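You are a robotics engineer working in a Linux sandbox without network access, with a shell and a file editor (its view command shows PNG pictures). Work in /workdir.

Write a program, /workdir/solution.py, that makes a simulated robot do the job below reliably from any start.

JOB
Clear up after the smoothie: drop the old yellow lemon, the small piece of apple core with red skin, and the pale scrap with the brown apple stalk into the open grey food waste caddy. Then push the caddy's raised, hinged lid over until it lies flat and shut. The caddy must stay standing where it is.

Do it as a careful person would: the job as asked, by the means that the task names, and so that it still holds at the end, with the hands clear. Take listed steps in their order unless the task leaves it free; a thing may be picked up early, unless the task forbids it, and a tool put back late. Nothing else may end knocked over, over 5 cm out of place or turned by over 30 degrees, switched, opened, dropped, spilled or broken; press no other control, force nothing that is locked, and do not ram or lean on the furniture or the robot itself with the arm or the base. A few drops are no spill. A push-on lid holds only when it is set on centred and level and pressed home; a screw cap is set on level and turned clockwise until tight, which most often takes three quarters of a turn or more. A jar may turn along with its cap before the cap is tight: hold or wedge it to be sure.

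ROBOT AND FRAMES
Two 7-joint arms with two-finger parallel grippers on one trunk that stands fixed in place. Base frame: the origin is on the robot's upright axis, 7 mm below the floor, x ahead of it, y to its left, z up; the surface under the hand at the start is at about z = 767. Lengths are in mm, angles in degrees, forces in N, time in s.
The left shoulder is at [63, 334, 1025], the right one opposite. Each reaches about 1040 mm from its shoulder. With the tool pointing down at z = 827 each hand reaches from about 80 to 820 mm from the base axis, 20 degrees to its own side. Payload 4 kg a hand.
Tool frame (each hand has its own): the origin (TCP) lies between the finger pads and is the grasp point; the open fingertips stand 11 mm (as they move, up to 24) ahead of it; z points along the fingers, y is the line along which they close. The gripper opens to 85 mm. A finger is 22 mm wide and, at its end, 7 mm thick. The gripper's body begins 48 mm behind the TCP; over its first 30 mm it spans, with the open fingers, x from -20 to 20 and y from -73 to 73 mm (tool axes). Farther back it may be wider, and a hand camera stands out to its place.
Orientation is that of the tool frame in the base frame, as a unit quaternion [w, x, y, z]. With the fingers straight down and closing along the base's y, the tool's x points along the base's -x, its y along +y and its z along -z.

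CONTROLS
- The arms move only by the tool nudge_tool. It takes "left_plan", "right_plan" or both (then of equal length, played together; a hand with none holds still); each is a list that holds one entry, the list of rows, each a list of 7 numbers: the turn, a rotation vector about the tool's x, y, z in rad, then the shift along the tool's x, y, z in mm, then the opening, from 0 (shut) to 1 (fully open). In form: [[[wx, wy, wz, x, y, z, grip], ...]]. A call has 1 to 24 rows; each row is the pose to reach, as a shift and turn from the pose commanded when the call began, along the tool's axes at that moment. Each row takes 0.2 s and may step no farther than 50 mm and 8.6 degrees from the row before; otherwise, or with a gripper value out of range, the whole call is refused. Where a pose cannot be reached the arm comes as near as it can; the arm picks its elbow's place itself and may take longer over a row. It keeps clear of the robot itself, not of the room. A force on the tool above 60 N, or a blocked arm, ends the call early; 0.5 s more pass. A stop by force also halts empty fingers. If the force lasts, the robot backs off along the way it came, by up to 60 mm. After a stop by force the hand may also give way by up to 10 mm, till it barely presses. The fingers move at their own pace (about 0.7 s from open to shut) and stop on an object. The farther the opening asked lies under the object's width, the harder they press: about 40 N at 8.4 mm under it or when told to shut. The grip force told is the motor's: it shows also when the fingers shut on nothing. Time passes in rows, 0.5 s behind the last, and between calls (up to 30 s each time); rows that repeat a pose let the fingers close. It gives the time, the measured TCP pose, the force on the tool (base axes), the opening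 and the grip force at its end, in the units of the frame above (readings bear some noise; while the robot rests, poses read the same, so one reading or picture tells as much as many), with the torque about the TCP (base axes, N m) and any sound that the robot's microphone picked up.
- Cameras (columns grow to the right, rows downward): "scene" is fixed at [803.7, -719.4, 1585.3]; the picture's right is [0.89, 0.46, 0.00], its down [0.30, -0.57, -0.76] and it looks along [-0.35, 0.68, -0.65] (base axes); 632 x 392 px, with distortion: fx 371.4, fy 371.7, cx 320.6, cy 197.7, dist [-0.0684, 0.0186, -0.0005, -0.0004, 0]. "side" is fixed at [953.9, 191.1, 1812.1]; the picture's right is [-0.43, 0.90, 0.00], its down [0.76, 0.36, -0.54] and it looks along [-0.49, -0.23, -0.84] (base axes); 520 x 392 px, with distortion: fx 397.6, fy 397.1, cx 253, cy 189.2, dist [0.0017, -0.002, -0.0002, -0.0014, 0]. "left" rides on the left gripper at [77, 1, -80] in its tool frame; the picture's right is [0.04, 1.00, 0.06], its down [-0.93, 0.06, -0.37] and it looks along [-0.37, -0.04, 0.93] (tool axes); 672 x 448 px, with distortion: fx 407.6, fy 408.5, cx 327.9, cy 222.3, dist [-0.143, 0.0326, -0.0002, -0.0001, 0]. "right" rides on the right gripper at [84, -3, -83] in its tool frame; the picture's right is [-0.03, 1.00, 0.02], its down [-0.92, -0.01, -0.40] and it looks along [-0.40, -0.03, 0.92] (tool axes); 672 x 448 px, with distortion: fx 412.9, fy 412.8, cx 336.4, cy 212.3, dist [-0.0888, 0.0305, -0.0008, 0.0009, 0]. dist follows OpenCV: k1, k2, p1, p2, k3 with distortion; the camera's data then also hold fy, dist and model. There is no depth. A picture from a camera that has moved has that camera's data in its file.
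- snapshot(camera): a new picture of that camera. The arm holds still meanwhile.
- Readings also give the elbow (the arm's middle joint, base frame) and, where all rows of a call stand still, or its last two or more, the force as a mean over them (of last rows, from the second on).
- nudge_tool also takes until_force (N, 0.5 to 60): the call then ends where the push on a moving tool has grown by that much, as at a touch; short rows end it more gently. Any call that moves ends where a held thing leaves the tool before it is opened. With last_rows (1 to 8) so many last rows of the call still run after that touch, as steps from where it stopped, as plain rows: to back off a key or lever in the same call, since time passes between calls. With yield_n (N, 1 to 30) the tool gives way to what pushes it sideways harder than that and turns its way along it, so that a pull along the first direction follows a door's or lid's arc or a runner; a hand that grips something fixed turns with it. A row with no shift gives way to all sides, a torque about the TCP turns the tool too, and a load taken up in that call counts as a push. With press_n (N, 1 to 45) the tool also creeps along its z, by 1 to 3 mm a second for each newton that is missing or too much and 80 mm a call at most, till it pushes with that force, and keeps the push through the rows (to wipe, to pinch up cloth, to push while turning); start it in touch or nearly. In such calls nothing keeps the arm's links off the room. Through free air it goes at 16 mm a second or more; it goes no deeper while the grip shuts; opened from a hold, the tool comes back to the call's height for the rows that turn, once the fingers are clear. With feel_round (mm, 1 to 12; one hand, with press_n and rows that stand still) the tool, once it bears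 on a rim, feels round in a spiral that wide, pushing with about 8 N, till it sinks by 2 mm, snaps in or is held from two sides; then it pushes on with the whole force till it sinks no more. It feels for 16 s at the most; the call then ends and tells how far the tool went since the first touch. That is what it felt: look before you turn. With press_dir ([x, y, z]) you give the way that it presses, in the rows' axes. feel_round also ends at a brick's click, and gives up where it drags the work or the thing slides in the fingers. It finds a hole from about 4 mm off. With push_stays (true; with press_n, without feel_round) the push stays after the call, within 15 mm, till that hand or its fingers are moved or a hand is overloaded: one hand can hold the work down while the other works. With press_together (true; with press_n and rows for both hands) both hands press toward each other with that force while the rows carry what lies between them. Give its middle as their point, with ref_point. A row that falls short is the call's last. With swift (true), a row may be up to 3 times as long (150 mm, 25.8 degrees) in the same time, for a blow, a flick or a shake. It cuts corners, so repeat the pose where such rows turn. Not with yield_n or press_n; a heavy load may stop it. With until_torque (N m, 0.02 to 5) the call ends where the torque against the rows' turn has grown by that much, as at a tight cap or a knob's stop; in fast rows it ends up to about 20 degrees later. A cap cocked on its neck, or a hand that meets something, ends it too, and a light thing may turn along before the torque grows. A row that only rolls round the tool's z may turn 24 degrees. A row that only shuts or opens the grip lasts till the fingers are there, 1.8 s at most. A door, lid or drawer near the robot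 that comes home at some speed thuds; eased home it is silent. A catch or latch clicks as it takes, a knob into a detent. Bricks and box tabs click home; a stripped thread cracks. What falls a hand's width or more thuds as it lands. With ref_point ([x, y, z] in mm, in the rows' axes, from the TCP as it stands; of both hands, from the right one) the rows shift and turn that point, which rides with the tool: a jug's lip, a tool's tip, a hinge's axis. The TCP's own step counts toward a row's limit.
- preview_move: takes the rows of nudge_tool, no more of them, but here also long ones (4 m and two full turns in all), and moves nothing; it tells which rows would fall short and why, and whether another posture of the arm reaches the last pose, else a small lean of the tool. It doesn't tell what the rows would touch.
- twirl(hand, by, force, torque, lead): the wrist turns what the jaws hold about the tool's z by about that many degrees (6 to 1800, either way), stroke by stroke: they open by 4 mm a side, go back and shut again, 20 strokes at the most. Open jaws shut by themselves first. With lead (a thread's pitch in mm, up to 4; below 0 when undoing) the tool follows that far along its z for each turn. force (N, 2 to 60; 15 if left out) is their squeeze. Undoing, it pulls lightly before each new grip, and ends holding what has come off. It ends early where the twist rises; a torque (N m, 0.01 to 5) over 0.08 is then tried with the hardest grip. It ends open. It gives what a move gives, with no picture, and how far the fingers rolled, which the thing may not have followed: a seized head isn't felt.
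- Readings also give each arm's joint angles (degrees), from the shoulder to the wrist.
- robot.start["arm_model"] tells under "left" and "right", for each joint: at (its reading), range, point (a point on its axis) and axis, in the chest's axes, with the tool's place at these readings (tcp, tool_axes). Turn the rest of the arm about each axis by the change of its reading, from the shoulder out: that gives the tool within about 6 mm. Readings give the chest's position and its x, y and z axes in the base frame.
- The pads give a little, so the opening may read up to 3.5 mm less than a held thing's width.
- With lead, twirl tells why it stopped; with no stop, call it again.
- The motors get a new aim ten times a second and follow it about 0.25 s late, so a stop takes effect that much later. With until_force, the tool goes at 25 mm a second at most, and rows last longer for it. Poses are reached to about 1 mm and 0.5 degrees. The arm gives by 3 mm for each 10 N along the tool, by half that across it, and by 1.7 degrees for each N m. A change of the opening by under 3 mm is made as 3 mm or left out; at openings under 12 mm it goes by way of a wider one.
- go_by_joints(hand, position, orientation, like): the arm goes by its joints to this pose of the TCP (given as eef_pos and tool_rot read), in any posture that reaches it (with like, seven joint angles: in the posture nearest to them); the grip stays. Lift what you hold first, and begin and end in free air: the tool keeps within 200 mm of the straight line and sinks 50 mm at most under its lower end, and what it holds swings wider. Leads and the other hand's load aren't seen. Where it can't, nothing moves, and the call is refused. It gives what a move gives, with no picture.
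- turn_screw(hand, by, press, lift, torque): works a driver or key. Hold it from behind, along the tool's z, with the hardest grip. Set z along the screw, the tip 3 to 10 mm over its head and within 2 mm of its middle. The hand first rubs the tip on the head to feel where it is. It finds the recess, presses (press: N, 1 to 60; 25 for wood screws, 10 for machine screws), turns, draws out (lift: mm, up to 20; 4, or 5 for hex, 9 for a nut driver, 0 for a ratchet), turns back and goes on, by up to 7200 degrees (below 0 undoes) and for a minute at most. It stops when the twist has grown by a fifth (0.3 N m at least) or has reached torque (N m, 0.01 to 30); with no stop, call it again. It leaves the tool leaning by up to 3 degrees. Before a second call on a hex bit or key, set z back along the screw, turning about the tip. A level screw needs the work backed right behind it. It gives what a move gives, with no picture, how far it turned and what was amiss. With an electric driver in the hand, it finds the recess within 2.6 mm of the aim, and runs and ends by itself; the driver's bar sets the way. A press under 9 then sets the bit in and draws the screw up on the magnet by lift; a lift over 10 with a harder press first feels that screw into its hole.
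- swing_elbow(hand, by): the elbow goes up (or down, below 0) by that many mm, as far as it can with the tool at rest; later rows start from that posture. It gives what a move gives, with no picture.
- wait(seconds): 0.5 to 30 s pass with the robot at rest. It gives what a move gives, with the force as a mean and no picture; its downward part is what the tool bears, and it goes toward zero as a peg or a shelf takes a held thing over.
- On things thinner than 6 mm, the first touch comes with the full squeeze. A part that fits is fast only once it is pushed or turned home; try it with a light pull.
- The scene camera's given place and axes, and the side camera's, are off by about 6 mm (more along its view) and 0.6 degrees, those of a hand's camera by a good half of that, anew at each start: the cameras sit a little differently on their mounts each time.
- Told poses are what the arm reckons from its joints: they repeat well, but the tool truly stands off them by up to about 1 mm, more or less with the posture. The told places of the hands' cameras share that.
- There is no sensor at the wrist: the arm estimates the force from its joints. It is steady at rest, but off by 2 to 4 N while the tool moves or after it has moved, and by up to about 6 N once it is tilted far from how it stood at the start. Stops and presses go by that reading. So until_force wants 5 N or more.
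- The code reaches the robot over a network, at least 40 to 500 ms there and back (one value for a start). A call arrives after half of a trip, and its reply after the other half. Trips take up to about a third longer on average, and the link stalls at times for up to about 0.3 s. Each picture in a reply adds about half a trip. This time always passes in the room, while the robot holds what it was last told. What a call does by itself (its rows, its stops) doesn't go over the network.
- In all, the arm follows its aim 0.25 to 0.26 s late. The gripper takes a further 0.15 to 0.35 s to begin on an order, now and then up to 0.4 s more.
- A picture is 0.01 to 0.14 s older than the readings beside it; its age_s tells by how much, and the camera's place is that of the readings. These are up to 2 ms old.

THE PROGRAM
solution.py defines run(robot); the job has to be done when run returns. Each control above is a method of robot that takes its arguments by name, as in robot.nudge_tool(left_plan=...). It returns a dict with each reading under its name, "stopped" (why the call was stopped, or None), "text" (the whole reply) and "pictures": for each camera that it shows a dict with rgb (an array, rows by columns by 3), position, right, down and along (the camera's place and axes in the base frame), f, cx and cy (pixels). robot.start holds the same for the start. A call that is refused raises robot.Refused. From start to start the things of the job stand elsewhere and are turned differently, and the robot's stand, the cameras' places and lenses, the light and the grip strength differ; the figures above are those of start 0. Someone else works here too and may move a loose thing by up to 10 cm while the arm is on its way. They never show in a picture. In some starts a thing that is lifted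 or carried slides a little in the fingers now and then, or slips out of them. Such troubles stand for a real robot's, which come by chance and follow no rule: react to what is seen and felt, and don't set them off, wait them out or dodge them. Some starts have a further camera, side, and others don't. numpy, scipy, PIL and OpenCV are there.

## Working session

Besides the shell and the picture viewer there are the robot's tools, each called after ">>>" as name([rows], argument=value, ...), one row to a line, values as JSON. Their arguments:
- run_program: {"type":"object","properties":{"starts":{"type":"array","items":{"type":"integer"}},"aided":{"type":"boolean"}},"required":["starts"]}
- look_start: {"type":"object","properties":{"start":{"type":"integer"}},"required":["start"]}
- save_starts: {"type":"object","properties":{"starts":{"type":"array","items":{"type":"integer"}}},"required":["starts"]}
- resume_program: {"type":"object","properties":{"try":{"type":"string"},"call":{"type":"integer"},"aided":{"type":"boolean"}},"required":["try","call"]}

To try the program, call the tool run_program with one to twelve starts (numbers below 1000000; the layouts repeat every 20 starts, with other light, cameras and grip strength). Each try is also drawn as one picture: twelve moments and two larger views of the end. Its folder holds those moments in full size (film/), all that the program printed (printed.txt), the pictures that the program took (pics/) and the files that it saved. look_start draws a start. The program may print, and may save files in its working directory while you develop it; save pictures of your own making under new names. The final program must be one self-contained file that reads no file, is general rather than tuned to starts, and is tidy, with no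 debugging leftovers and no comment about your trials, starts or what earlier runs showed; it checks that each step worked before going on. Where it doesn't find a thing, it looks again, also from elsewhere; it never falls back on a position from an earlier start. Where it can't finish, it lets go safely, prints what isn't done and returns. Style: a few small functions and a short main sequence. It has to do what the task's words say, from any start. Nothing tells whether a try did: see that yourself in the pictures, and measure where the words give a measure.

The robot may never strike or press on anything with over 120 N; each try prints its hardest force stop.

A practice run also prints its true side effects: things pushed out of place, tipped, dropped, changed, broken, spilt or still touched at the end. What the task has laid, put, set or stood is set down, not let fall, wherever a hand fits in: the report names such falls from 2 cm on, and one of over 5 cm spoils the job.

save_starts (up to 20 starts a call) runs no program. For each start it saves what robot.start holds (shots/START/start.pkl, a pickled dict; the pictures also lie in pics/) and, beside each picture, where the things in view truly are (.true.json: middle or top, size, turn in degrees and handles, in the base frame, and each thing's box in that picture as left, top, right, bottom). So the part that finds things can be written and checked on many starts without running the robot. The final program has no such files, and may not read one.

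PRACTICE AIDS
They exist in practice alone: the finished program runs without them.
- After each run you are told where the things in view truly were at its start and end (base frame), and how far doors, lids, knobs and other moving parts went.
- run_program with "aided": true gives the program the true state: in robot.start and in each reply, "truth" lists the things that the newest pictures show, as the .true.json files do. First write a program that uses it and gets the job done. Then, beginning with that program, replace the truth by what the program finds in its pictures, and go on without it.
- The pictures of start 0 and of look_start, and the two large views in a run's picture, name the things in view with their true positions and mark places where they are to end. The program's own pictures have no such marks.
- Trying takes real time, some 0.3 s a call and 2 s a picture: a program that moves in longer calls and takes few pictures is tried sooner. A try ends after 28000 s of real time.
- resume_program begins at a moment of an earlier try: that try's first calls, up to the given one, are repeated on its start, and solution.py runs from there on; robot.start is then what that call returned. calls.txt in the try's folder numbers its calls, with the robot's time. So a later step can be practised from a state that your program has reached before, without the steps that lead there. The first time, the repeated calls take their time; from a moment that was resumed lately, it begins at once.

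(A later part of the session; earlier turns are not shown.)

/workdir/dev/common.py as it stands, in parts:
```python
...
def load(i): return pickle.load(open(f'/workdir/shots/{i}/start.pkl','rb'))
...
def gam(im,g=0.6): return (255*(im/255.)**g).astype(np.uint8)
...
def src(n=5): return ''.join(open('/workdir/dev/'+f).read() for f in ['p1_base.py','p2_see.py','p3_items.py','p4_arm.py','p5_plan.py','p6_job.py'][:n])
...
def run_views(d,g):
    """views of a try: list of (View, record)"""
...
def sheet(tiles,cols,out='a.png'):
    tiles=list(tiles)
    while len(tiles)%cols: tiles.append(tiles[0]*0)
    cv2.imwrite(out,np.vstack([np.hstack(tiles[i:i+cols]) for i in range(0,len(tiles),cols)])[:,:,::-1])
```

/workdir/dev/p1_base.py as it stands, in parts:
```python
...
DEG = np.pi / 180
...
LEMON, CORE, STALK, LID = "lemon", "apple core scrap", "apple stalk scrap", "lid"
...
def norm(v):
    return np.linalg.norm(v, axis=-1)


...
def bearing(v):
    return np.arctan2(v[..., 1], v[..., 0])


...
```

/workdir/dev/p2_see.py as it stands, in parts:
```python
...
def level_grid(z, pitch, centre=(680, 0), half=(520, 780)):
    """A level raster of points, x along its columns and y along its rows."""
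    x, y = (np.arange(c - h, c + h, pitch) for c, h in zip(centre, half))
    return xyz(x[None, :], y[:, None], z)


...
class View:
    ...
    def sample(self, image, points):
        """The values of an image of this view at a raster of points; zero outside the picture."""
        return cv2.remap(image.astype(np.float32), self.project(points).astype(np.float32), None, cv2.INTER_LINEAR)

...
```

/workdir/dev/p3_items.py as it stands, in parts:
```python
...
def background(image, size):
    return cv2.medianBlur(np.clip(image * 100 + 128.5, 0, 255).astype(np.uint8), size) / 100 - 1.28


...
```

View /workdir/dev/a.png

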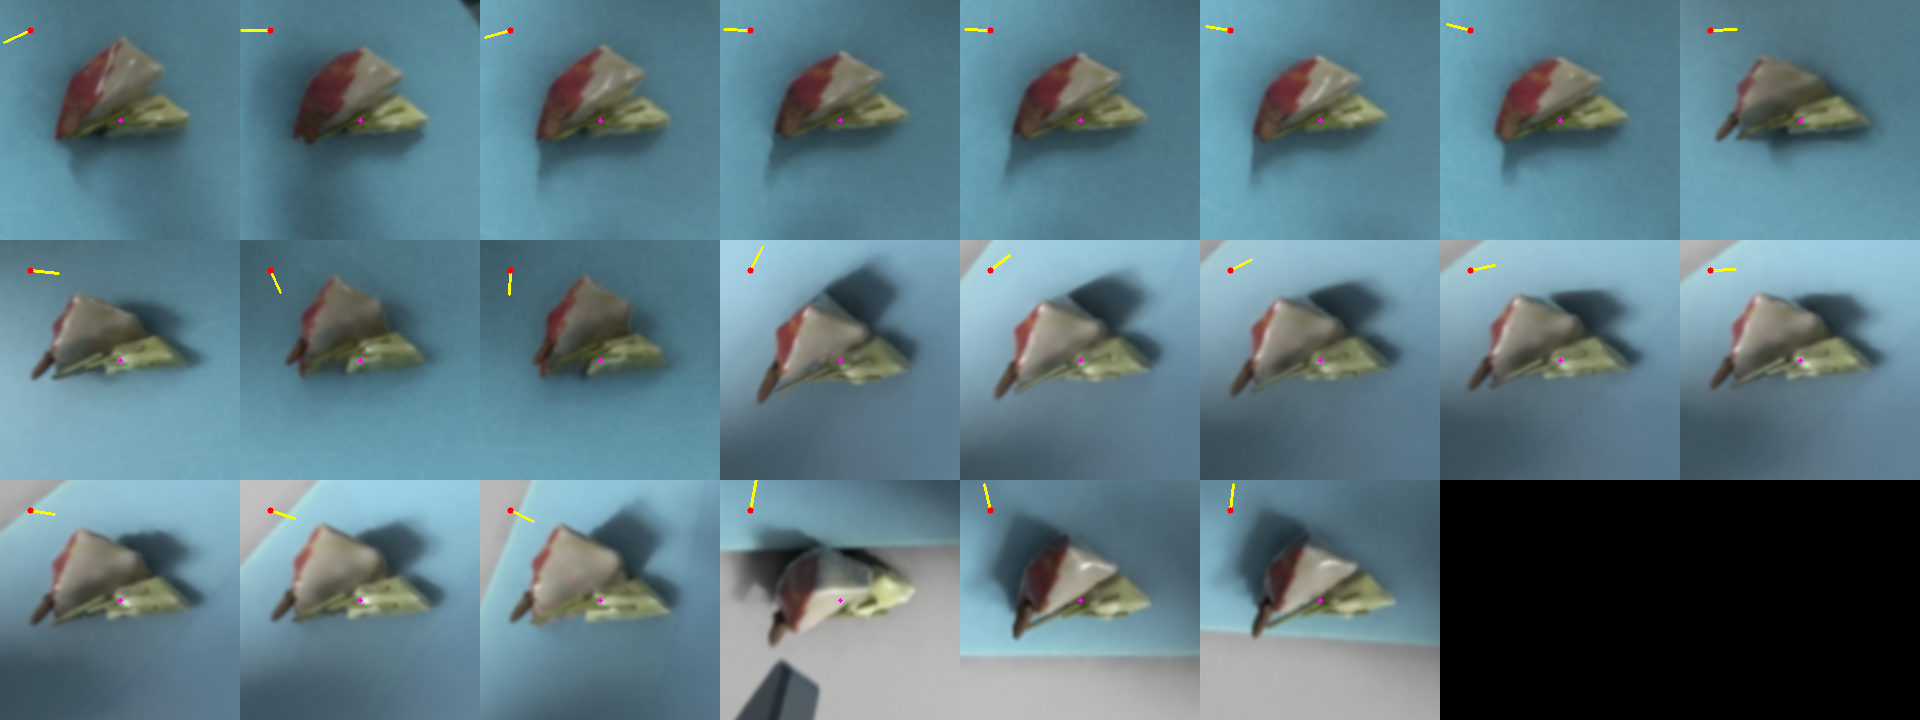

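>>> run_program(starts=[72,92,112,132,62,82], aided=true)

```text
start 72: the program ran to its end; ended at 674 s after 390 calls; force stops 1, the hardest at 68 N; side effects: core scrap broken; picture: runs/011_start72/film.png
truly, at the start (base frame, mm): apple core scrap middle [701.0, 66.0, 782.0], turned -159.0 degrees; apple stalk scrap middle [609.0, 58.0, 780.0], turned -4.0 degrees; lemon middle [516.0, -1.0, 797.0], turned 41.0 degrees; food waste caddy lid middle [618.0, -451.0, 1066.0], turned to 85.0 degrees (shut 0.0, open 108.0); apple piece middle [605.0, 254.0, 945.0], turned 55.0 degrees; tall blender cup middle [587.0, 268.0, 888.0], turned 168.0 degrees; apple piece middle [582.0, 461.0, 783.0], turned -58.0 degrees; apple piece middle [621.0, 445.0, 783.0], turned 32.0 degrees; apple piece middle [598.0, 501.0, 783.0], turned -148.0 degrees; white saucer middle [610.0, 473.0, 777.0], turned -91.0 degrees
truly, at the end (base frame, mm): apple core scrap middle [706.0, 65.0, 782.0], turned 82.0 degrees; apple stalk scrap middle [622.0, 52.0, 780.0], turned -3.0 degrees; lemon middle [516.0, -1.0, 797.0], turned 41.0 degrees; food waste caddy lid middle [618.0, -451.0, 1066.0], turned to 85.0 degrees (shut 0.0, open 108.0); apple pip middle [790.0, 98.0, 777.0], turned -80.0 degrees; apple pip middle [803.0, 91.0, 777.0], turned -175.0 degrees; chopping board middle [817.0, 80.0, 772.0], turned 172.0 degrees; apple pip middle [843.0, 57.0, 777.0], turned -141.0 degrees; apple pip middle [886.0, 62.0, 777.0], turned -20.0 degrees; tall blender cup middle [596.0, 263.0, 888.0], turned 177.0 degrees; apple pip middle [945.0, 85.0, 777.0], turned -132.0 degrees; white bowl middle [948.0, -203.0, 806.0], turned -91.0 degrees; steel tall-cup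 rotor middle [1049.0, -61.0, 798.0], turned to 0.0 degrees (shut 0.0, open 360.0); black tall-cup lid middle [1049.0, -61.0, 785.0], turned -51.0 degrees; raspberry middle [772.0, 415.0, 784.0], turned -122.0 degrees; raspberry middle [793.0, 431.0, 783.0], turned -44.0 degrees
truly, parts that move: food waste caddy lid turns from 0 (shut) to 108 (open) degrees: 85 at the start, 85 to 85 on the way, 85 at the end; food waste caddy handle turns from -94 (shut) to 94 (open) degrees: -94 at the start, -94 to -94 on the way, -94 at the end; steel tall-cup rotor turns from 0 (shut) to 360 (open) degrees: -0 at the start, -0 to -0 on the way, 0 at the end
clock 674 real 4775 cpu 47 pics 46

start 92: the program ran to its end; ended at 139 s after 69 calls; force stops 0; side effects: tall cup is still touched; picture: runs/011_start92/film.png
truly, at the start (base frame, mm): apple core scrap middle [701.0, 65.0, 782.0], turned -159.0 degrees; apple stalk scrap middle [609.0, 58.0, 780.0], turned -4.0 degrees; lemon middle [516.0, -2.0, 797.0], turned 41.0 degrees; food waste caddy lid middle [618.0, -452.0, 1066.0], turned to 85.0 degrees (shut 0.0, open 108.0); apple piece middle [565.0, 265.0, 939.0], turned -86.0 degrees; apple piece middle [564.0, 280.0, 916.0], turned -88.0 degrees; apple piece middle [572.0, 244.0, 934.0], turned 129.0 degrees; apple piece middle [588.0, 292.0, 942.0], turned -91.0 degrees; raspberry middle [586.0, 243.0, 938.0], turned 175.0 degrees; apple piece middle [605.0, 253.0, 945.0], turned 55.0 degrees; apple piece middle [608.0, 271.0, 938.0], turned -91.0 degrees; tall blender cup middle [587.0, 268.0, 888.0], turned 168.0 degrees; apple piece middle [582.0, 461.0, 783.0], turned -58.0 degrees; apple piece middle [621.0, 445.0, 783.0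], turned 32.0 degrees; apple piece middle [598.0, 501.0, 783.0], turned -148.0 degrees; white saucer middle [610.0, 473.0, 777.0], turned -91.0 degrees
truly, at the end (base frame, mm): apple core scrap middle [708.0, 69.0, 782.0], turned -107.0 degrees; apple stalk scrap middle [609.0, 57.0, 780.0], turned -4.0 degrees; lemon middle [516.0, -2.0, 797.0], turned 41.0 degrees; food waste caddy lid middle [618.0, -452.0, 1066.0], turned to 85.0 degrees (shut 0.0, open 108.0); apple pip middle [778.0, 102.0, 777.0], turned -81.0 degrees; apple pip middle [792.0, 95.0, 777.0], turned -176.0 degrees; chopping board middle [806.0, 81.0, 772.0], turned 172.0 degrees; apple pip middle [831.0, 60.0, 777.0], turned -141.0 degrees; tall blender cup middle [587.0, 283.0, 892.0], turned 169.0 degrees; raspberry middle [593.0, 282.0, 935.0], turned -84.0 degrees; apple piece middle [608.0, 294.0, 940.0], turned -90.0 degrees; raspberry middle [588.0, 297.0, 927.0], turned 58.0 degrees; apple piece middle [565.0, 286.0, 941.0], turned -84.0 degrees; apple piece middle [565.0, 298.0, 918.0], turned -87.0 degrees; apple piece middle [588.0, 314.0, 942.0], turned -89.0 degrees; white bowl middle [948.0, -203.0, 806.0], turned -91.0 degrees
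truly, parts that move: food waste caddy lid turns from 0 (shut) to 108 (open) degrees: 85 at the start, 85 to 85 on the way, 85 at the end; food waste caddy handle turns from -94 (shut) to 94 (open) degrees: -94 at the start, -94 to -94 on the way, -94 at the end; steel tall-cup rotor turns from 0 (shut) to 360 (open) degrees: -0 at the start, -0 to -0 on the way, -0 at the end
Traceback (most recent call last):
  File "solution.py", line 1201, in run
    try: _run(_spy)
         ~~~~^^^^^^
  File "solution.py", line 1148, in run
    dz = down(t, yaw, pitch, along, 36); low = arm.tcp.copy(); rise = close()
  File "solution.py", line 1124, in down
    move_to(scene, arm, arm.inverse(end + 45 * UP, R)); arm.slide(end + 22 * UP, R, step=6); arm.slide(end + 8 * UP, R, step=6)
    ~~~~~~~^^^^^^^^^^^^^^^^^^^^^^^^^^^^^^^^^^^^^^^^^^^
  File "solution.py", line 814, in move_to
    arm.swing_to(posture)
    ~~~~~~~~~~~~^^^^^^^^^
  File "solution.py", line 561, in swing_to
    raise Trouble(stopped)
<run_path>.Trouble: stopped (left hand): the arm was blocked (forearm on something outside); the commanded pose is now the measured one

clock 139 real 168 cpu 20 pics 13

start 112: the program ran to its end; ended at 658 s after 379 calls; force stops 0; side effects: none; picture: runs/011_start112/film.png
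truly, at the start (base frame, mm): apple core scrap middle [701.0, 65.0, 782.0], turned -159.0 degrees; apple stalk scrap middle [609.0, 58.0, 780.0], turned -4.0 degrees; lemon middle [516.0, -2.0, 797.0], turned 41.0 degrees; food waste caddy lid middle [618.0, -452.0, 1066.0], turned to 85.0 degrees (shut 0.0, open 108.0); apple piece middle [565.0, 265.0, 939.0], turned -86.0 degrees; apple piece middle [572.0, 244.0, 934.0], turned 129.0 degrees; raspberry middle [586.0, 243.0, 938.0], turned 175.0 degrees; apple piece middle [605.0, 253.0, 945.0], turned 55.0 degrees; tall blender cup middle [587.0, 268.0, 888.0], turned 168.0 degrees; apple piece middle [582.0, 461.0, 783.0], turned -58.0 degrees; apple piece middle [621.0, 445.0, 783.0], turned 32.0 degrees; apple piece middle [598.0, 501.0, 783.0], turned -148.0 degrees; white saucer middle [610.0, 473.0, 777.0], turned -91.0 degrees
truly, at the end (base frame, mm): apple core scrap middle [775.0, 49.0, 782.0], turned 134.0 degrees; apple stalk scrap middle [623.0, 57.0, 780.0], turned -3.0 degrees; lemon middle [516.0, -2.0, 797.0], turned 41.0 degrees; food waste caddy lid middle [618.0, -452.0, 1066.0], turned to 85.0 degrees (shut 0.0, open 108.0); raspberry middle [589.0, 246.0, 937.0], turned -178.0 degrees; apple piece middle [575.0, 247.0, 933.0], turned 133.0 degrees; apple piece middle [567.0, 267.0, 938.0], turned -85.0 degrees; tall blender cup middle [589.0, 271.0, 888.0], turned 170.0 degrees; apple pip middle [791.0, 101.0, 777.0], turned -79.0 degrees; apple pip middle [805.0, 94.0, 777.0], turned -175.0 degrees; chopping board middle [820.0, 78.0, 772.0], turned 173.0 degrees; raspberry middle [766.0, 445.0, 783.0], turned -91.0 degrees; raspberry middle [794.0, 431.0, 783.0], turned -44.0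 degrees; green berry dish middle [766.0, 445.0, 784.0], turned -91.0 degrees; raspberry middle [748.0, 470.0, 783.0], turned 97.0 degrees; raspberry middle [774.0, 475.0, 782.0], turned 50.0 degrees
truly, parts that move: food waste caddy lid turns from 0 (shut) to 108 (open) degrees: 85 at the start, 85 to 85 on the way, 85 at the end; food waste caddy handle turns from -94 (shut) to 94 (open) degrees: -94 at the start, -94 to -94 on the way, -94 at the end; steel tall-cup rotor turns from 0 (shut) to 360 (open) degrees: -0 at the start, -0 to -0 on the way, -0 at the end
.swing_to(posture)
    ~~~~~~~~~~~~^^^^^^^^^
  File "solution.py", line 557, in swing_to
    stopped = self.note(self.robot.go_by_joints(
                        ~~~~~~~~~~~~~~~~~~~~~~~^
        hand=self.name, position=tcp.tolist(), like=(between * JOINT_SIGNS[self.name] / DEG).tolist(),
        ^^^^^^^^^^^^^^^^^^^^^^^^^^^^^^^^^^^^^^^^^^^^^^^^^^^^^^^^^^^^^^^^^^^^^^^^^^^^^^^^^^^^^^^^^^^^^^
        orientation=np.roll(Rotation.from_matrix(axes).as_quat(), 1).tolist()))
        ^^^^^^^^^^^^^^^^^^^^^^^^^^^^^^^^^^^^^^^^^^^^^^^^^^^^^^^^^^^^^^^^^^^^^^
  File "solution.py", line 1170, in call
    try: r = getattr(s.r, n)(**k)
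             ~~~~~~~~~~~~~~~^^^^^
           ~~~~~~~~~~~~^^
Refused: it found no way there; nothing moved

clock 657 real 1921 cpu 47 pics 39

start 132: the program ran to its end; ended at 706 s after 344 calls; force stops 1, the hardest at 60 N; side effects: none; picture: runs/011_start132/film.png
truly, at the start (base frame, mm): apple core scrap middle [701.0, 65.0, 782.0], turned -159.0 degrees; apple stalk scrap middle [609.0, 58.0, 780.0], turned -4.0 degrees; lemon middle [516.0, -2.0, 797.0], turned 41.0 degrees; food waste caddy lid middle [618.0, -452.0, 1066.0], turned to 85.0 degrees (shut 0.0, open 108.0); apple piece middle [565.0, 265.0, 939.0], turned -86.0 degrees; apple piece middle [564.0, 280.0, 916.0], turned -88.0 degrees; apple piece middle [572.0, 244.0, 934.0], turned 129.0 degrees; apple piece middle [588.0, 292.0, 942.0], turned -91.0 degrees; raspberry middle [587.0, 277.0, 925.0], turned 56.0 degrees; raspberry middle [586.0, 243.0, 938.0], turned 175.0 degrees; raspberry middle [579.0, 263.0, 921.0], turned 40.0 degrees; raspberry middle [592.0, 261.0, 931.0], turned -83.0 degrees; apple piece middle [605.0, 253.0, 945.0], turned 55.0 degrees; apple piece middle [608.0, 271.0, 938.0], turned -91.0 degrees; tall blender cup middle [587.0, 268.0, 888.0], turned 168.0 degrees; apple piece middle [582.0, 461.0, 783.0], turned -58.0 degrees
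truly, at the end (base frame, mm): apple core scrap middle [708.0, 69.0, 782.0], turned -111.0 degrees; apple stalk scrap middle [620.0, 48.0, 780.0], turned -4.0 degrees; lemon middle [516.0, -2.0, 797.0], turned 41.0 degrees; food waste caddy lid middle [618.0, -452.0, 1066.0], turned to 85.0 degrees (shut 0.0, open 108.0); apple pip middle [787.0, 96.0, 777.0], turned -78.0 degrees; apple pip middle [799.0, 83.0, 777.0], turned 165.0 degrees; chopping board middle [815.0, 75.0, 772.0], turned 173.0 degrees; raspberry middle [590.0, 246.0, 937.0], turned -175.0 degrees; apple piece middle [609.0, 260.0, 942.0], turned 59.0 degrees; tall blender cup middle [589.0, 271.0, 888.0], turned 171.0 degrees; raspberry middle [596.0, 265.0, 930.0], turned -80.0 degrees; apple piece middle [575.0, 247.0, 933.0], turned 135.0 degrees; apple piece middle [610.0, 277.0, 936.0], turned -87.0 degrees; raspberry middle [581.0, 266.0, 921.0], turned 43.0 degrees; raspberry middle [590.0, 281.0, 923.0], turned 69.0 degrees; apple piece middle [567.0, 267.0, 938.0], turned -82.0 degrees
truly, parts that move: food waste caddy lid turns from 0 (shut) to 108 (open) degrees: 85 at the start, 85 to 85 on the way, 85 at the end; food waste caddy handle turns from -94 (shut) to 94 (open) degrees: -94 at the start, -94 to -94 on the way, -94 at the end
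clock 706 real 3560 cpu 43 pics 49

start 62: the program ran to its end; ended at 684 s after 332 calls; force stops 0; side effects: core scrap broken; picture: runs/011_start62/film.png
truly, at the start (base frame, mm): apple core scrap middle [728.0, 221.0, 770.0], turned -80.0 degrees; caddy top [565.0, -210.0, 760.0], turned 167.0 degrees; apple stalk scrap middle [925.0, 137.0, 767.0], turned -51.0 degrees; lemon middle [402.0, 75.0, 783.0], turned -72.0 degrees; food waste caddy lid middle [544.0, -305.0, 1055.0], turned to 85.0 degrees (shut 0.0, open 108.0); food waste caddy handle middle [544.0, -306.0, 917.0], turned to -94.0 degrees (shut -94.0, open 94.0)
truly, at the end (base frame, mm): apple core scrap middle [727.0, 215.0, 770.0], turned 63.0 degrees; apple stalk scrap middle [939.0, 137.0, 767.0], turned -51.0 degrees; lemon middle [402.0, 75.0, 783.0], turned -72.0 degrees; food waste caddy lid middle [544.0, -305.0, 1055.0], turned to 85.0 degrees (shut 0.0, open 108.0); chopping board middle [909.0, 253.0, 759.0], turned 177.0 degrees; raspberry middle [667.0, 399.0, 925.0], turned 179.0 degrees; apple piece middle [652.0, 399.0, 922.0], turned 134.0 degrees; apple piece middle [685.0, 411.0, 932.0], turned 59.0 degrees; tall blender cup middle [665.0, 424.0, 876.0], turned 172.0 degrees; apple piece middle [686.0, 429.0, 926.0], turned -87.0 degrees; apple piece middle [644.0, 420.0, 926.0], turned -82.0 degrees; apple piece middle [642.0, 435.0, 904.0], turned -84.0 degrees; apple piece middle [665.0, 448.0, 929.0], turned -87.0 degrees; raspberry middle [814.0, 589.0, 770.0], turned -165.0 degrees; raspberry middle [840.0, 584.0, 771.0], turned -118.0 degrees; apple piece middle [687.0, 603.0, 770.0], turned 36.0 degrees
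truly, parts that move: food waste caddy lid turns from 0 (shut) to 108 (open) degrees: 85 at the start, 85 to 85 on the way, 85 at the end; food waste caddy handle turns from -94 (shut) to 94 (open) degrees: -94 at the start, -94 to -94 on the way, -94 at the end
clock 684 real 943 cpu 38 pics 52

start 82: the program ran to its end; ended at 817 s after 415 calls; force stops 0; side effects: none; picture: runs/011_start82/film.png
truly, at the start (base frame, mm): apple core scrap middle [728.0, 221.0, 770.0], turned -80.0 degrees; caddy top [565.0, -210.0, 760.0], turned 167.0 degrees; apple stalk scrap middle [925.0, 137.0, 767.0], turned -51.0 degrees; lemon middle [402.0, 75.0, 783.0], turned -72.0 degrees; food waste caddy lid middle [544.0, -305.0, 1055.0], turned to 85.0 degrees (shut 0.0, open 108.0); food waste caddy handle middle [544.0, -306.0, 917.0], turned to -94.0 degrees (shut -94.0, open 94.0)
truly, at the end (base frame, mm): apple core scrap middle [719.0, 237.0, 770.0], turned -115.0 degrees; apple stalk scrap middle [925.0, 139.0, 767.0], turned -44.0 degrees; lemon middle [402.0, 75.0, 783.0], turned -72.0 degrees; food waste caddy lid middle [544.0, -305.0, 1055.0], turned to 85.0 degrees (shut 0.0, open 108.0); apple pip middle [871.0, 275.0, 764.0], turned -81.0 degrees; apple pip middle [885.0, 269.0, 764.0], turned -170.0 degrees; chopping board middle [900.0, 256.0, 759.0], turned 176.0 degrees; raspberry middle [667.0, 399.0, 925.0], turned 179.0 degrees; apple piece middle [652.0, 399.0, 922.0], turned 134.0 degrees; tall blender cup middle [665.0, 424.0, 876.0], turned 172.0 degrees; apple piece middle [685.0, 411.0, 932.0], turned 59.0 degrees; raspberry middle [672.0, 418.0, 919.0], turned -79.0 degrees; raspberry middle [658.0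, 418.0, 908.0], turned 45.0 degrees; apple piece middle [644.0, 420.0, 926.0], turned -82.0 degrees; apple piece middle [642.0, 435.0, 904.0], turned -84.0 degrees; apple piece middle [687.0, 603.0, 770.0], turned 36.0 degrees
truly, parts that move: food waste caddy lid turns from 0 (shut) to 108 (open) degrees: 85 at the start, 85 to 85 on the way, 85 at the end; food waste caddy handle turns from -94 (shut) to 94 (open) degrees: -94 at the start, -94 to -94 on the way, -94 at the end
clock 817 real 1124 cpu 50 pics 50
```

```bash
cd /workdir/runs; cat 011_*/x.txt | sort -k1,1n -k3,3n -k5,5n
```

```text
60 p 20 al -10 dy   6 dz 4.7 rise  4.0 | o 15.1 46N rel  -8 tilt  8 up  5 | o 14.4 98N rel -12 tilt 12 up  4
60 p 20 al  -9 dy  -8 dz 6.6 rise  1.4 | o 21.3 16N rel  -4 tilt  1 up  8 | o 20.7 36N rel  -4 tilt  2 up  8
60 p 20 al  -9 dy  11 dz 6.5 rise  2.4 | o 20.3 30N rel   1 tilt  9 up  6 | o 10.1  0N rel -103 tilt  0 up  0
60 p 20 al  -6 dy   0 dz 1.1 rise  1.5 | o 19.6 14N rel   0 tilt  2 up  8 | o 19.1 38N rel   0 tilt  3 up  8
60 p 20 al  -3 dy  16 dz 1.3 rise  6.8 | o 12.9  9N rel  20 tilt 14 up  5 | o 12.0 26N rel  20 tilt 17 up  5
60 p 20 al  -2 dy   3 dz 6.7 rise  2.2 | o 18.8 33N rel   9 tilt  5 up  7 | o 18.5 77N rel   9 tilt  5 up  7
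60 p 20 al   0 dy   1 dz 6.4 rise  2.8 | o 10.8  0N rel  24 tilt  0 up  0 | 
60 p 20 al   0 dy  -5 dz 2.6 rise  0.7 | o 22.1 24N rel  -4 tilt  0 up  9 | o 22.1 44N rel  -4 tilt  0 up  9
60 p 20 al   1 dy  17 dz 1.7 rise  6.6 | o 10.3  0N rel  32 tilt  0 up  0 | 
60 p 20 al   2 dy  -7 dz 4.9 rise  1.3 | o 14.8 39N rel  12 tilt  1 up  9 | o 12.8 59N rel  14 tilt  4 up  9
60 p 35 al -11 dy   6 dz 2.4 rise  2.1 | o 20.4 17N rel  -1 tilt  5 up  6 | o 19.3 34N rel  -4 tilt  8 up  5
60 p 35 al -10 dy  -8 dz 6.0 rise  0.0 | o 16.1 10N rel  -3 tilt  1 up  0 | o 15.6 27N rel  -2 tilt  2 up  0
60 p 35 al  -3 dy  16 dz 6.6 rise  4.0 | o 10.4  0N rel  22 tilt  0 up  0 | 
60 p 35 al   0 dy  -8 dz 4.7 rise  1.4 | o 18.4 48N rel  -3 tilt  1 up  8 | o 18.0 98N rel  -3 tilt  1 up  8
60 p 35 al   0 dy -10 dz 2.7 rise  0.6 | o 22.4 32N rel -10 tilt  0 up 10 | o 22.4 54N rel -10 tilt  0 up 10
60 p 35 al   2 dy  12 dz 2.6 rise  1.0 | o 19.6 31N rel  15 tilt  0 up  9 | o 17.6 45N rel  19 tilt  4 up  9
60 p 35 al   2 dy  15 dz 4.8 rise  1.0 | o 10.8  0N rel  48 tilt 86 up  2 | 
60 p 35 al   4 dy -13 dz 28.6 rise  0.0 | o 10.9  0N rel -13 tilt  0 up  0 | 
60 p 50 al  -6 dy -13 dz 52.4 rise -0.9 | o 11.2  0N rel -13 tilt  1 up  0 | 
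60 p 50 al  -5 dy  -3 dz 6.6 rise  6.3 | o 13.7 14N rel -31 tilt 12 up  0 | o 13.7 31N rel -31 tilt 13 up  0
60 p 50 al  -5 dy  16 dz 1.5 rise  1.6 | o 19.6  8N rel   4 tilt  4 up  8 | o 13.6  7N rel -17 tilt 21 up  2
60 p 50 al  -2 dy  11 dz 2.8 rise  1.0 | o 20.7 20N rel  12 tilt  1 up  9 | o 20.4 42N rel  11 tilt  3 up  9
60 p 50 al   0 dy  -9 dz 62.3 rise  1.2 | o 10.8  0N rel  -9 tilt  0 up  0 | 
60 p 50 al   0 dy  12 dz 1.4 rise  2.3 | o 18.4 26N rel  13 tilt  4 up  7 | o 17.9 46N rel  11 tilt  6 up  6
60 p 50 al   1 dy -17 dz 2.8 rise  0.4 | o 23.2 32N rel -18 tilt  0 up 10 | o 22.7 64N rel -18 tilt  0 up 10
60 p 50 al   3 dy   7 dz 6.6 rise  1.2 | o 16.7  0N rel  25 tilt  0 up  0 | 
60 p 50 al   3 dy  11 dz 2.8 rise  0.8 | o 21.3 20N rel  12 tilt  0 up 10 | o 20.7 41N rel  12 tilt  0 up 10
60 p 50 al   3 dy -10 dz 6.6 rise  1.0 | o 22.0 22N rel  -6 tilt  6 up  9 | o 21.7 36N rel  -6 tilt  6 up  9
60 p 50 al   6 dy  -2 dz 50.3 rise -1.0 | o 11.2  0N rel  -2 tilt  0 up  0 | 
60 p 50 al   6 dy -15 dz 78.2 rise -3.0 | o 10.8  0N rel -15 tilt  0 up  0 | 
240 p 20 al  -9 dy  14 dz 4.6 rise  2.3 | o 14.8 38N rel  14 tilt  2 up  7 | o 14.8 98N rel  14 tilt  2 up  7
240 p 20 al  -9 dy -13 dz 2.3 rise  2.0 | o 18.8 26N rel   0 tilt  2 up  8 | o 18.5 58N rel   0 tilt  2 up  8
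240 p 20 al  -8 dy   4 dz 2.6 rise  0.8 | o 19.3 30N rel   8 tilt  1 up  9 | o 19.3 56N rel   8 tilt  0 up  9
240 p 20 al  -7 dy  15 dz 6.5 rise  4.7 | o 13.7  0N rel  21 tilt  0 up  0 | 
240 p 20 al  -6 dy  -6 dz 6.7 rise  0.8 | o 20.7 18N rel   3 tilt  4 up  9 | o 20.7 32N rel   3 tilt  5 up  9
240 p 20 al  -6 dy -15 dz 6.5 rise  1.7 | o 19.9 12N rel   9 tilt  6 up  8 | o 19.2 29N rel   9 tilt 10 up  8
240 p 20 al  -2 dy   7 dz 1.4 rise  1.3 | o 19.6 27N rel   7 tilt  2 up  8 | o 19.6 45N rel   7 tilt  2 up  8
240 p 20 al   3 dy  -8 dz 1.4 rise  1.2 | o 20.7 19N rel  -7 tilt  0 up 10 | o 20.7 45N rel  -7 tilt  1 up 10
240 p 20 al   5 dy   1 dz 2.6 rise  1.6 | o 19.3 27N rel  -1 tilt  1 up  8 | o 17.9 43N rel  -3 tilt  3 up  8
240 p 35 al -11 dy  11 dz 1.3 rise  1.0 | o 10.9  0N rel  16 tilt  0 up  0 | 
240 p 35 al -10 dy   3 dz 4.5 rise  1.3 | o 10.8  0N rel -15 tilt  1 up  0 | 
240 p 35 al  -9 dy  17 dz 1.5 rise  2.7 | o 10.9  0N rel  33 tilt  0 up  0 | 
240 p 35 al  -6 dy   7 dz 1.4 rise  1.6 | o 10.1  0N rel  45 tilt  0 up  0 | 
240 p 35 al  -6 dy  -5 dz 1.2 rise  1.6 | o 19.5 16N rel   3 tilt  4 up  8 | o 12.5  0N rel   8 tilt  0 up  0
240 p 35 al  -6 dy -15 dz 7.3 rise  0.5 | o 14.0 18N rel -13 tilt  0 up  0 | o 13.3 54N rel -15 tilt  2 up  0
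240 p 35 al  -5 dy   4 dz 6.6 rise  2.7 | o 10.4  0N rel  30 tilt  0 up  0 | 
240 p 35 al  -5 dy -10 dz 1.6 rise  1.5 | o 20.5 18N rel  -3 tilt  3 up 10 | o 20.5 45N rel  -3 tilt  3 up  9
240 p 35 al  -5 dy -14 dz 6.5 rise  1.3 | o 17.3  0N rel  17 tilt  0 up  0 | 
240 p 35 al  -4 dy -11 dz 2.5 rise  1.1 | o 19.9 14N rel  -5 tilt  1 up  9 | o 19.6 38N rel  -4 tilt  2 up  8
240 p 35 al  -1 dy   8 dz 4.7 rise  0.9 | o 14.4  2N rel  11 tilt  1 up  0 | 
240 p 35 al   0 dy  11 dz 4.8 rise  1.8 | o 14.4  0N rel   6 tilt  1 up  0 | 
240 p 35 al   0 dy -10 dz 12.5 rise  2.2 | o 10.8  0N rel -14 tilt  1 up  0 | 
240 p 35 al   1 dy   4 dz 1.5 rise  0.9 | o 20.5 15N rel   5 tilt  0 up  9 | o 20.0 45N rel   5 tilt  0 up  9
240 p 35 al   1 dy  -5 dz 7.1 rise -1.1 | o 20.5 34N rel -21 tilt  2 up  0 | o 20.5 35N rel -21 tilt  2 up  0
240 p 50 al  -9 dy  11 dz 1.6 rise  0.8 | o 13.7 19N rel  12 tilt  1 up  9 | o 5.9  0N rel -57 tilt  0 up  0
240 p 50 al  -5 dy -11 dz 61.3 rise  0.5 | o 10.8  0N rel -11 tilt  0 up  0 | 
240 p 50 al  -4 dy -14 dz 2.6 rise  1.2 | o 19.3  9N rel  -2 tilt  3 up  9 | o 19.3 32N rel  -2 tilt  3 up  8
240 p 50 al  -3 dy  14 dz 2.8 rise  0.8 | o 16.5 31N rel  17 tilt  0 up 10 | o 14.3 46N rel  16 tilt 10 up  7
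240 p 50 al  -2 dy  10 dz 6.7 rise  1.0 | o 10.4  0N rel  36 tilt  0 up  0 | 
240 p 50 al   1 dy   6 dz 54.4 rise -3.0 | o 10.8  0N rel   6 tilt  0 up  0 | 
240 p 50 al   2 dy -12 dz 68.0 rise -2.1 | o 11.3  0N rel -12 tilt  0 up  0 | 
240 p 50 al   3 dy -17 dz 70.9 rise -1.7 | o 10.4  0N rel -17 tilt  1 up  0 | 
240 p 50 al   4 dy  11 dz 6.6 rise  3.2 | o 14.1  0N rel  11 tilt  0 up  0 | 
240 p 50 al   4 dy  14 dz 2.9 rise  0.8 | o 19.9 33N rel  15 tilt  1 up  9 | o 18.8 73N rel  15 tilt  1 up  9
240 p 50 al   4 dy -13 dz 77.4 rise -0.7 | o 10.8  0N rel -13 tilt  1 up  0 | 
```

```bash
cd /workdir/runs; for d in 010_* 011_*; do echo $d $(head -1 $d/x.txt | cut -c1-40) $(grep -E "find_table" $d/log.txt) $(grep -E "# survey" $d/log.txt | cut -c1-120); done; grep -E "down|close" 011_start62/log.txt | cut -c1-130 | head -36; echo; cat 011_start62/x.txt | cut -c1-75
```

```text
010_start62 0 [(32.8, 4.8), (32.5, 23.2)] | o 28.0 0 # find_table 754.0 # find_table 752.5 # survey (np.float64(753.25), [666.0, 422.0, 753.25], ([566.7, -211.1, 753.2], 258, 1.059), {'core scrap': ([727.0, 2
010_start72 0 [(16.7, 3.6), (14.0, 1.8), (11.5, 7.3) # find_table 762.0 # find_table 764.0 # survey (np.float64(763.0), [582.0, 274.0, 763.0], ([635.4, -357.6, 763.0], 260, 1.058), {'lemon': ([518.0, 5.0, 763
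011_start112 240 p 35 al -6 dy -15 dz 7.3 rise 0.5 # find_table 764.0 # find_table 768.5 # survey (np.float64(766.25), [584.0, 274.0, 766.25], ([639.2, -358.8, 766.2], 261, 1.057), {'lemon': ([521.0, 2.0, 7
011_start132 240 p 35 al -5 dy -10 dz 1.6 rise 1.5 # find_table 764.0 # find_table 768.5 # survey (np.float64(766.25), [582.0, 274.0, 766.25], ([637.3, -354.7, 766.2], 262, 1.042), {'lemon': ([517.0, 4.0, 7
011_start62 60 p 50 al -2 dy 11 dz 2.8 rise 1.0 | # find_table 752.5 # find_table 752.5 # survey (np.float64(752.5), [666.0, 424.0, 752.5], ([567.0, -211.0, 752.5], 257, 1.059), {'core scrap': ([727.0, 219
011_start72 60 p 50 al 6 dy -2 dz 50.3 rise -1.0 # find_table 762.0 # find_table 764.0 # survey (np.float64(763.0), [582.0, 276.0, 763.0], ([635.7, -357.3, 763.0], 260, 1.058), {'talk scrap': ([612.0, 73.
011_start82 240 p 35 al -5 dy -14 dz 6.5 rise 1.3 # find_table 752.5 # find_table 744.5 # survey (np.float64(748.5), [660.0, 426.0, 748.5], ([566.5, -213.3, 748.5], 258, 1.064), {'core scrap': ([724.0, 217
011_start92 60 p 20 al -2 dy 3 dz 6.7 rise 2.2 | # find_table 765.5 # find_table 756.0 # survey (np.float64(760.75), [584.0, 268.0, 760.75], ([637.7, -359.1, 760.8], 261, 1.067), {'lemon': ([520.0, 3.0, 7
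70 l down>move_to [529.9, 502.4, 1253.5] dq2 f [2, 2, 0] o 85.1 0.0 
72 l down>move_to [611.0, 413.4, 1171.5] dq5 f [2, 0, 1] o 85.1 0.0 
75 l down>move_to [654.5, 358.0, 1092.6] dq0 f [2, 0, 1] o 85.1 0.1 
78 l down>move_to [663.6, 229.4, 1054.8] dq2 f [0, -1, -1] o 85.1 0.1 
80 l down>move_to [712.4, 217.4, 827.7] dq0 f [2, 1, 1] o 85.1 0.0 
82 l down [713.1, 217.5, 805.2]  f [2, -1, 1] o 36.7 0.0 
83 l down [713.9, 216.9, 792.2]  f [2, 0, 1] o 36.7 0.0 
85 l down [713.5, 217.0, 786.0]  f [2, 1, 2] o 36.7 0.1 stopped in row 7 (left hand): the force on the tool changed by as much as 
87 l close>set_grip [713.5, 217.0, 786.5]  f [2, 0, 3] o 26.9 0.1 
89 l close>set_grip [713.2, 216.8, 786.5]  f [3, -2, 4] o 23.5 0.0 
90 l close>set_grip [713.0, 216.8, 786.7]  f [2, -1, 6] o 21.6 3.0 
92 l close>set_grip [712.9, 216.8, 787.0]  f [1, -1, 6] o 20.7 21.1 
111 l down [720.9, 217.6, 805.3]  f [0, -1, 2] o 35.6 0.0 
112 l down [719.6, 217.8, 791.1]  f [2, -2, 1] o 35.6 0.0 
115 l down [719.4, 217.7, 786.0]  f [4, 1, 2] o 35.6 0.4 stopped in row 7 (left hand): the force on the tool changed by as much as
117 l close>set_grip [719.2, 217.9, 786.5]  f [3, -1, 3] o 26.9 0.6 
118 l close>set_grip [719.2, 217.6, 786.5]  f [2, 0, 4] o 23.5 0.0 
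120 l close>set_grip [718.4, 216.1, 786.8]  f [3, -1, 2] o 21.6 1.8 
122 l close>set_grip [718.1, 216.5, 786.8]  f [2, 0, 4] o 21.3 21.3 
142 l down>move_to [704.4, 212.7, 973.3] dq1 f [2, -1, -1] o 50.4 0.0 
145 l down>move_to [721.6, 204.2, 969.0] dq2 f [3, -1, -1] o 50.4 0.0 
148 l down>move_to [724.6, 218.2, 830.6] dq3 f [3, 0, 1] o 50.4 0.2 
149 l down [724.8, 217.2, 807.1]  f [0, 0, 2] o 36.4 0.2 
151 l down [724.8, 218.8, 793.1]  f [1, 0, 1] o 36.4 0.1 
153 l down [725.0, 218.4, 788.0]  f [1, 1, 1] o 36.4 0.3 stopped in row 7 (left hand): the force on the tool changed by as much as
155 l close>set_grip [724.8, 218.3, 788.4]  f [1, 0, 2] o 27.7 0.2 
157 l close>set_grip [724.3, 217.8, 788.5]  f [2, -1, 3] o 23.2 0.0 
158 l close>set_grip [724.2, 218.1, 788.6]  f [2, -1, 2] o 22.7 10.2 
160 l close>set_grip [724.1, 218.0, 788.6]  f [2, -1, 2] o 22.4 32.0 
180 l down>move_to [733.4, 204.2, 915.7] dq0 f [1, -1, 0] o 50.4 0.1 
183 l down>move_to [735.0, 204.7, 921.0] dq1 f [2, -1, -2] o 50.4 0.2 
185 l down>move_to [732.3, 214.9, 830.5] dq1 f [1, -1, 0] o 50.4 0.0 
186 l down [731.6, 216.1, 807.4]  f [1, 1, 0] o 36.4 0.0 
188 l down [732.5, 215.3, 794.2]  f [1, 0, 3] o 36.4 0.0 
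190 l down [732.2, 215.3, 788.2]  f [1, 0, 2] o 36.4 0.0 stopped in row 7 (left hand): the force on the tool changed by as much as
192 l close>set_grip [732.3, 214.9, 788.6]  f [1, 0, 2] o 27.7 0.0 

60 p 50 al  -2 dy  11 dz 2.8 rise  1.0 | o 20.7 20N rel  12 tilt  1 up  9 |
60 p 50 al   3 dy  11 dz 2.8 rise  0.8 | o 21.3 20N rel  12 tilt  0 up 10 |
60 p 35 al   0 dy -10 dz 2.7 rise  0.6 | o 22.4 32N rel -10 tilt  0 up 10 |
60 p 20 al   0 dy  -5 dz 2.6 rise  0.7 | o 22.1 24N rel  -4 tilt  0 up  9 |
60 p 35 al -11 dy   6 dz 2.4 rise  2.1 | o 20.4 17N rel  -1 tilt  5 up  6 |
60 p 50 al   1 dy -17 dz 2.8 rise  0.4 | o 23.2 32N rel -18 tilt  0 up 10 |
60 p 35 al   2 dy  12 dz 2.6 rise  1.0 | o 19.6 31N rel  15 tilt  0 up  9 |
240 p 20 al   5 dy   1 dz 2.6 rise  1.6 | o 19.3 27N rel  -1 tilt  1 up  8 
240 p 20 al  -8 dy   4 dz 2.6 rise  0.8 | o 19.3 30N rel   8 tilt  1 up  9 
240 p 50 al   4 dy  14 dz 2.9 rise  0.8 | o 19.9 33N rel  15 tilt  1 up  9 
240 p 50 al  -4 dy -14 dz 2.6 rise  1.2 | o 19.3  9N rel  -2 tilt  3 up  9 
240 p 35 al  -4 dy -11 dz 2.5 rise  1.1 | o 19.9 14N rel  -5 tilt  1 up  9 
240 p 50 al  -3 dy  14 dz 2.8 rise  0.8 | o 16.5 31N rel  17 tilt  0 up 10 
240 p 20 al  -9 dy -13 dz 2.3 rise  2.0 | o 18.8 26N rel   0 tilt  2 up  8 
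```

```bash
cd /workdir/dev
python3 - <<'E'
from common import *
exec(src(6))
V=run_views('009_start60',globals()); tiles=[]
for k,(v,r) in enumerate(V):
    t=r['truth'].get(CORE)
    if t and t['centre'][0]>900 and v.on_hand and k in (15,17,18,19,20,25,26):
        c=np.array(t['centre']); gr=level_grid(772,1,c[:2],(100,100))[:200,:200]
        im=gam(np.clip(v.sample(v.rgb,gr),0,255),.8); cv2.putText(im,'%d %d'%(k,norm(v.position-c)),(3,14),0,.5,(255,255,0))
        col=[im]
        for f in (v.yellowness,v.redness):
            y=v.sample(f,gr); col.append(cv2.applyColorMap(np.clip((y-background(y,61))*128/.3+128,0,255).astype(np.uint8),cv2.COLORMAP_JET)[...,::-1])
        tiles.append(np.vstack(col))
sheet(tiles,7)
G=pickle.load(open('gt.pkl','rb'))
for i in range(20):
    T=G[i][1]; o=[]
    for n in (CORE,STALK):
        c=np.array(T[n]['centre']); d=c-[60,330,0]; e=c-[60,-330,0]
        ax=T[n]['yaw']+(51 if n==CORE else 67)
        o.append('(%3d,%4d) L %3d dev %3d R %4d dev %3d'%(c[0],c[1],norm(d[:2]),(ax-bearing(d)/DEG+90)%180-90,norm(e[:2]),(ax-bearing(e)/DEG+90)%180-90))
    print('%2d'%i,' | '.join(o),T[CORE]['size'],T[CORE]['tilt'],T[STALK]['tilt'])
E
```

```text
 0 (795,  35) L 791 dev  43 R  820 dev  -4 | (684, 103) L 664 dev   6 R  759 dev -47 [28.0, 35.0, 13.0] 0 0
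 1 (688, 257) L 632 dev -42 R  859 dev  87 | (732, 389) L 674 dev  -7 R  984 dev -48 [27.0, 34.0, 13.0] 0 0
 2 (728, 221) L 676 dev -19 R  865 dev -68 | (925, 137) L 886 dev  28 R  983 dev -12 [28.0, 35.0, 14.0] 0 0
 3 (660, 281) L 601 dev -44 R  856 dev  85 | (722, 288) L 663 dev  -8 R  905 dev -55 [26.0, 33.0, 13.0] 0 0
 4 (698, 408) L 642 dev  83 R  975 dev  40 | (612, 209) L 565 dev -68 R  771 dev  54 [25.0, 32.0, 12.0] 0 0
 5 (967, 180) L 919 dev  89 R 1040 dev  50 | (856, 275) L 797 dev  -4 R  999 dev -45 [28.0, 35.0, 13.0] 0 0
 6 (905,  43) L 892 dev -58 R  923 dev  79 | (977, 121) L 940 dev   3 R 1021 dev -35 [27.0, 33.0, 13.0] 0 0
 7 (838,  25) L 835 dev  80 R  855 dev  34 | (890, -87) L 928 dev  63 R  864 dev  20 [29.0, 37.0, 14.0] 0 0
 8 (927,  97) L 897 dev -67 R  966 dev  70 | (921, -80) L 953 dev  39 R  896 dev  -2 [29.0, 36.0, 14.0] 0 0
 9 (813, 251) L 757 dev  36 R  951 dev  -6 | (835,  95) L 809 dev  24 R  883 dev -20 [27.0, 34.0, 13.0] 0 0
10 (874, 143) L 835 dev -12 R  941 dev -55 | (726, 166) L 685 dev  34 R  830 dev -15 [28.0, 35.0, 13.0] 0 0
11 (828, 112) L 798 dev  63 R  886 dev  18 | (806, 222) L 753 dev -30 R  928 dev -75 [28.0, 35.0, 13.0] 0 0
12 (701,  65) L 693 dev -85 R  752 dev  40 | (609,  58) L 612 dev  89 R  672 dev  27 [27.0, 33.0, 13.0] 0 0
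13 (826, 308) L 766 dev  57 R  996 dev  16 | (777, 210) L 726 dev  32 R  897 dev -13 [28.0, 35.0, 13.0] 0 0
14 (807, 204) L 757 dev -65 R  918 dev  69 | (900,  24) L 894 dev  -9 R  911 dev -52 [26.0, 32.0, 12.0] 0 0
15 (744, 355) L 684 dev -75 R  968 dev  61 | (802, 214) L 751 dev -77 R  920 dev  57 [29.0, 37.0, 14.0] 0 0
16 (864,-133) L 927 dev -52 R  827 dev  84 | (856,  66) L 838 dev -53 R  889 dev  81 [27.0, 34.0, 13.0] 0 0
17 (885,  88) L 859 dev  41 R  924 dev  -1 | (868,  25) L 863 dev  -8 R  882 dev -52 [29.0, 36.0, 14.0] 0 0
18 (946, 130) L 908 dev -22 R  998 dev -62 | (842, 193) L 793 dev -51 R  940 dev  85 [28.0, 35.0, 13.0] 0 0
19 (693, 169) L 653 dev  39 R  806 dev -13 | (848, 191) L 800 dev -24 R  944 dev -68 [26.0, 32.0, 12.0] 0 0
```

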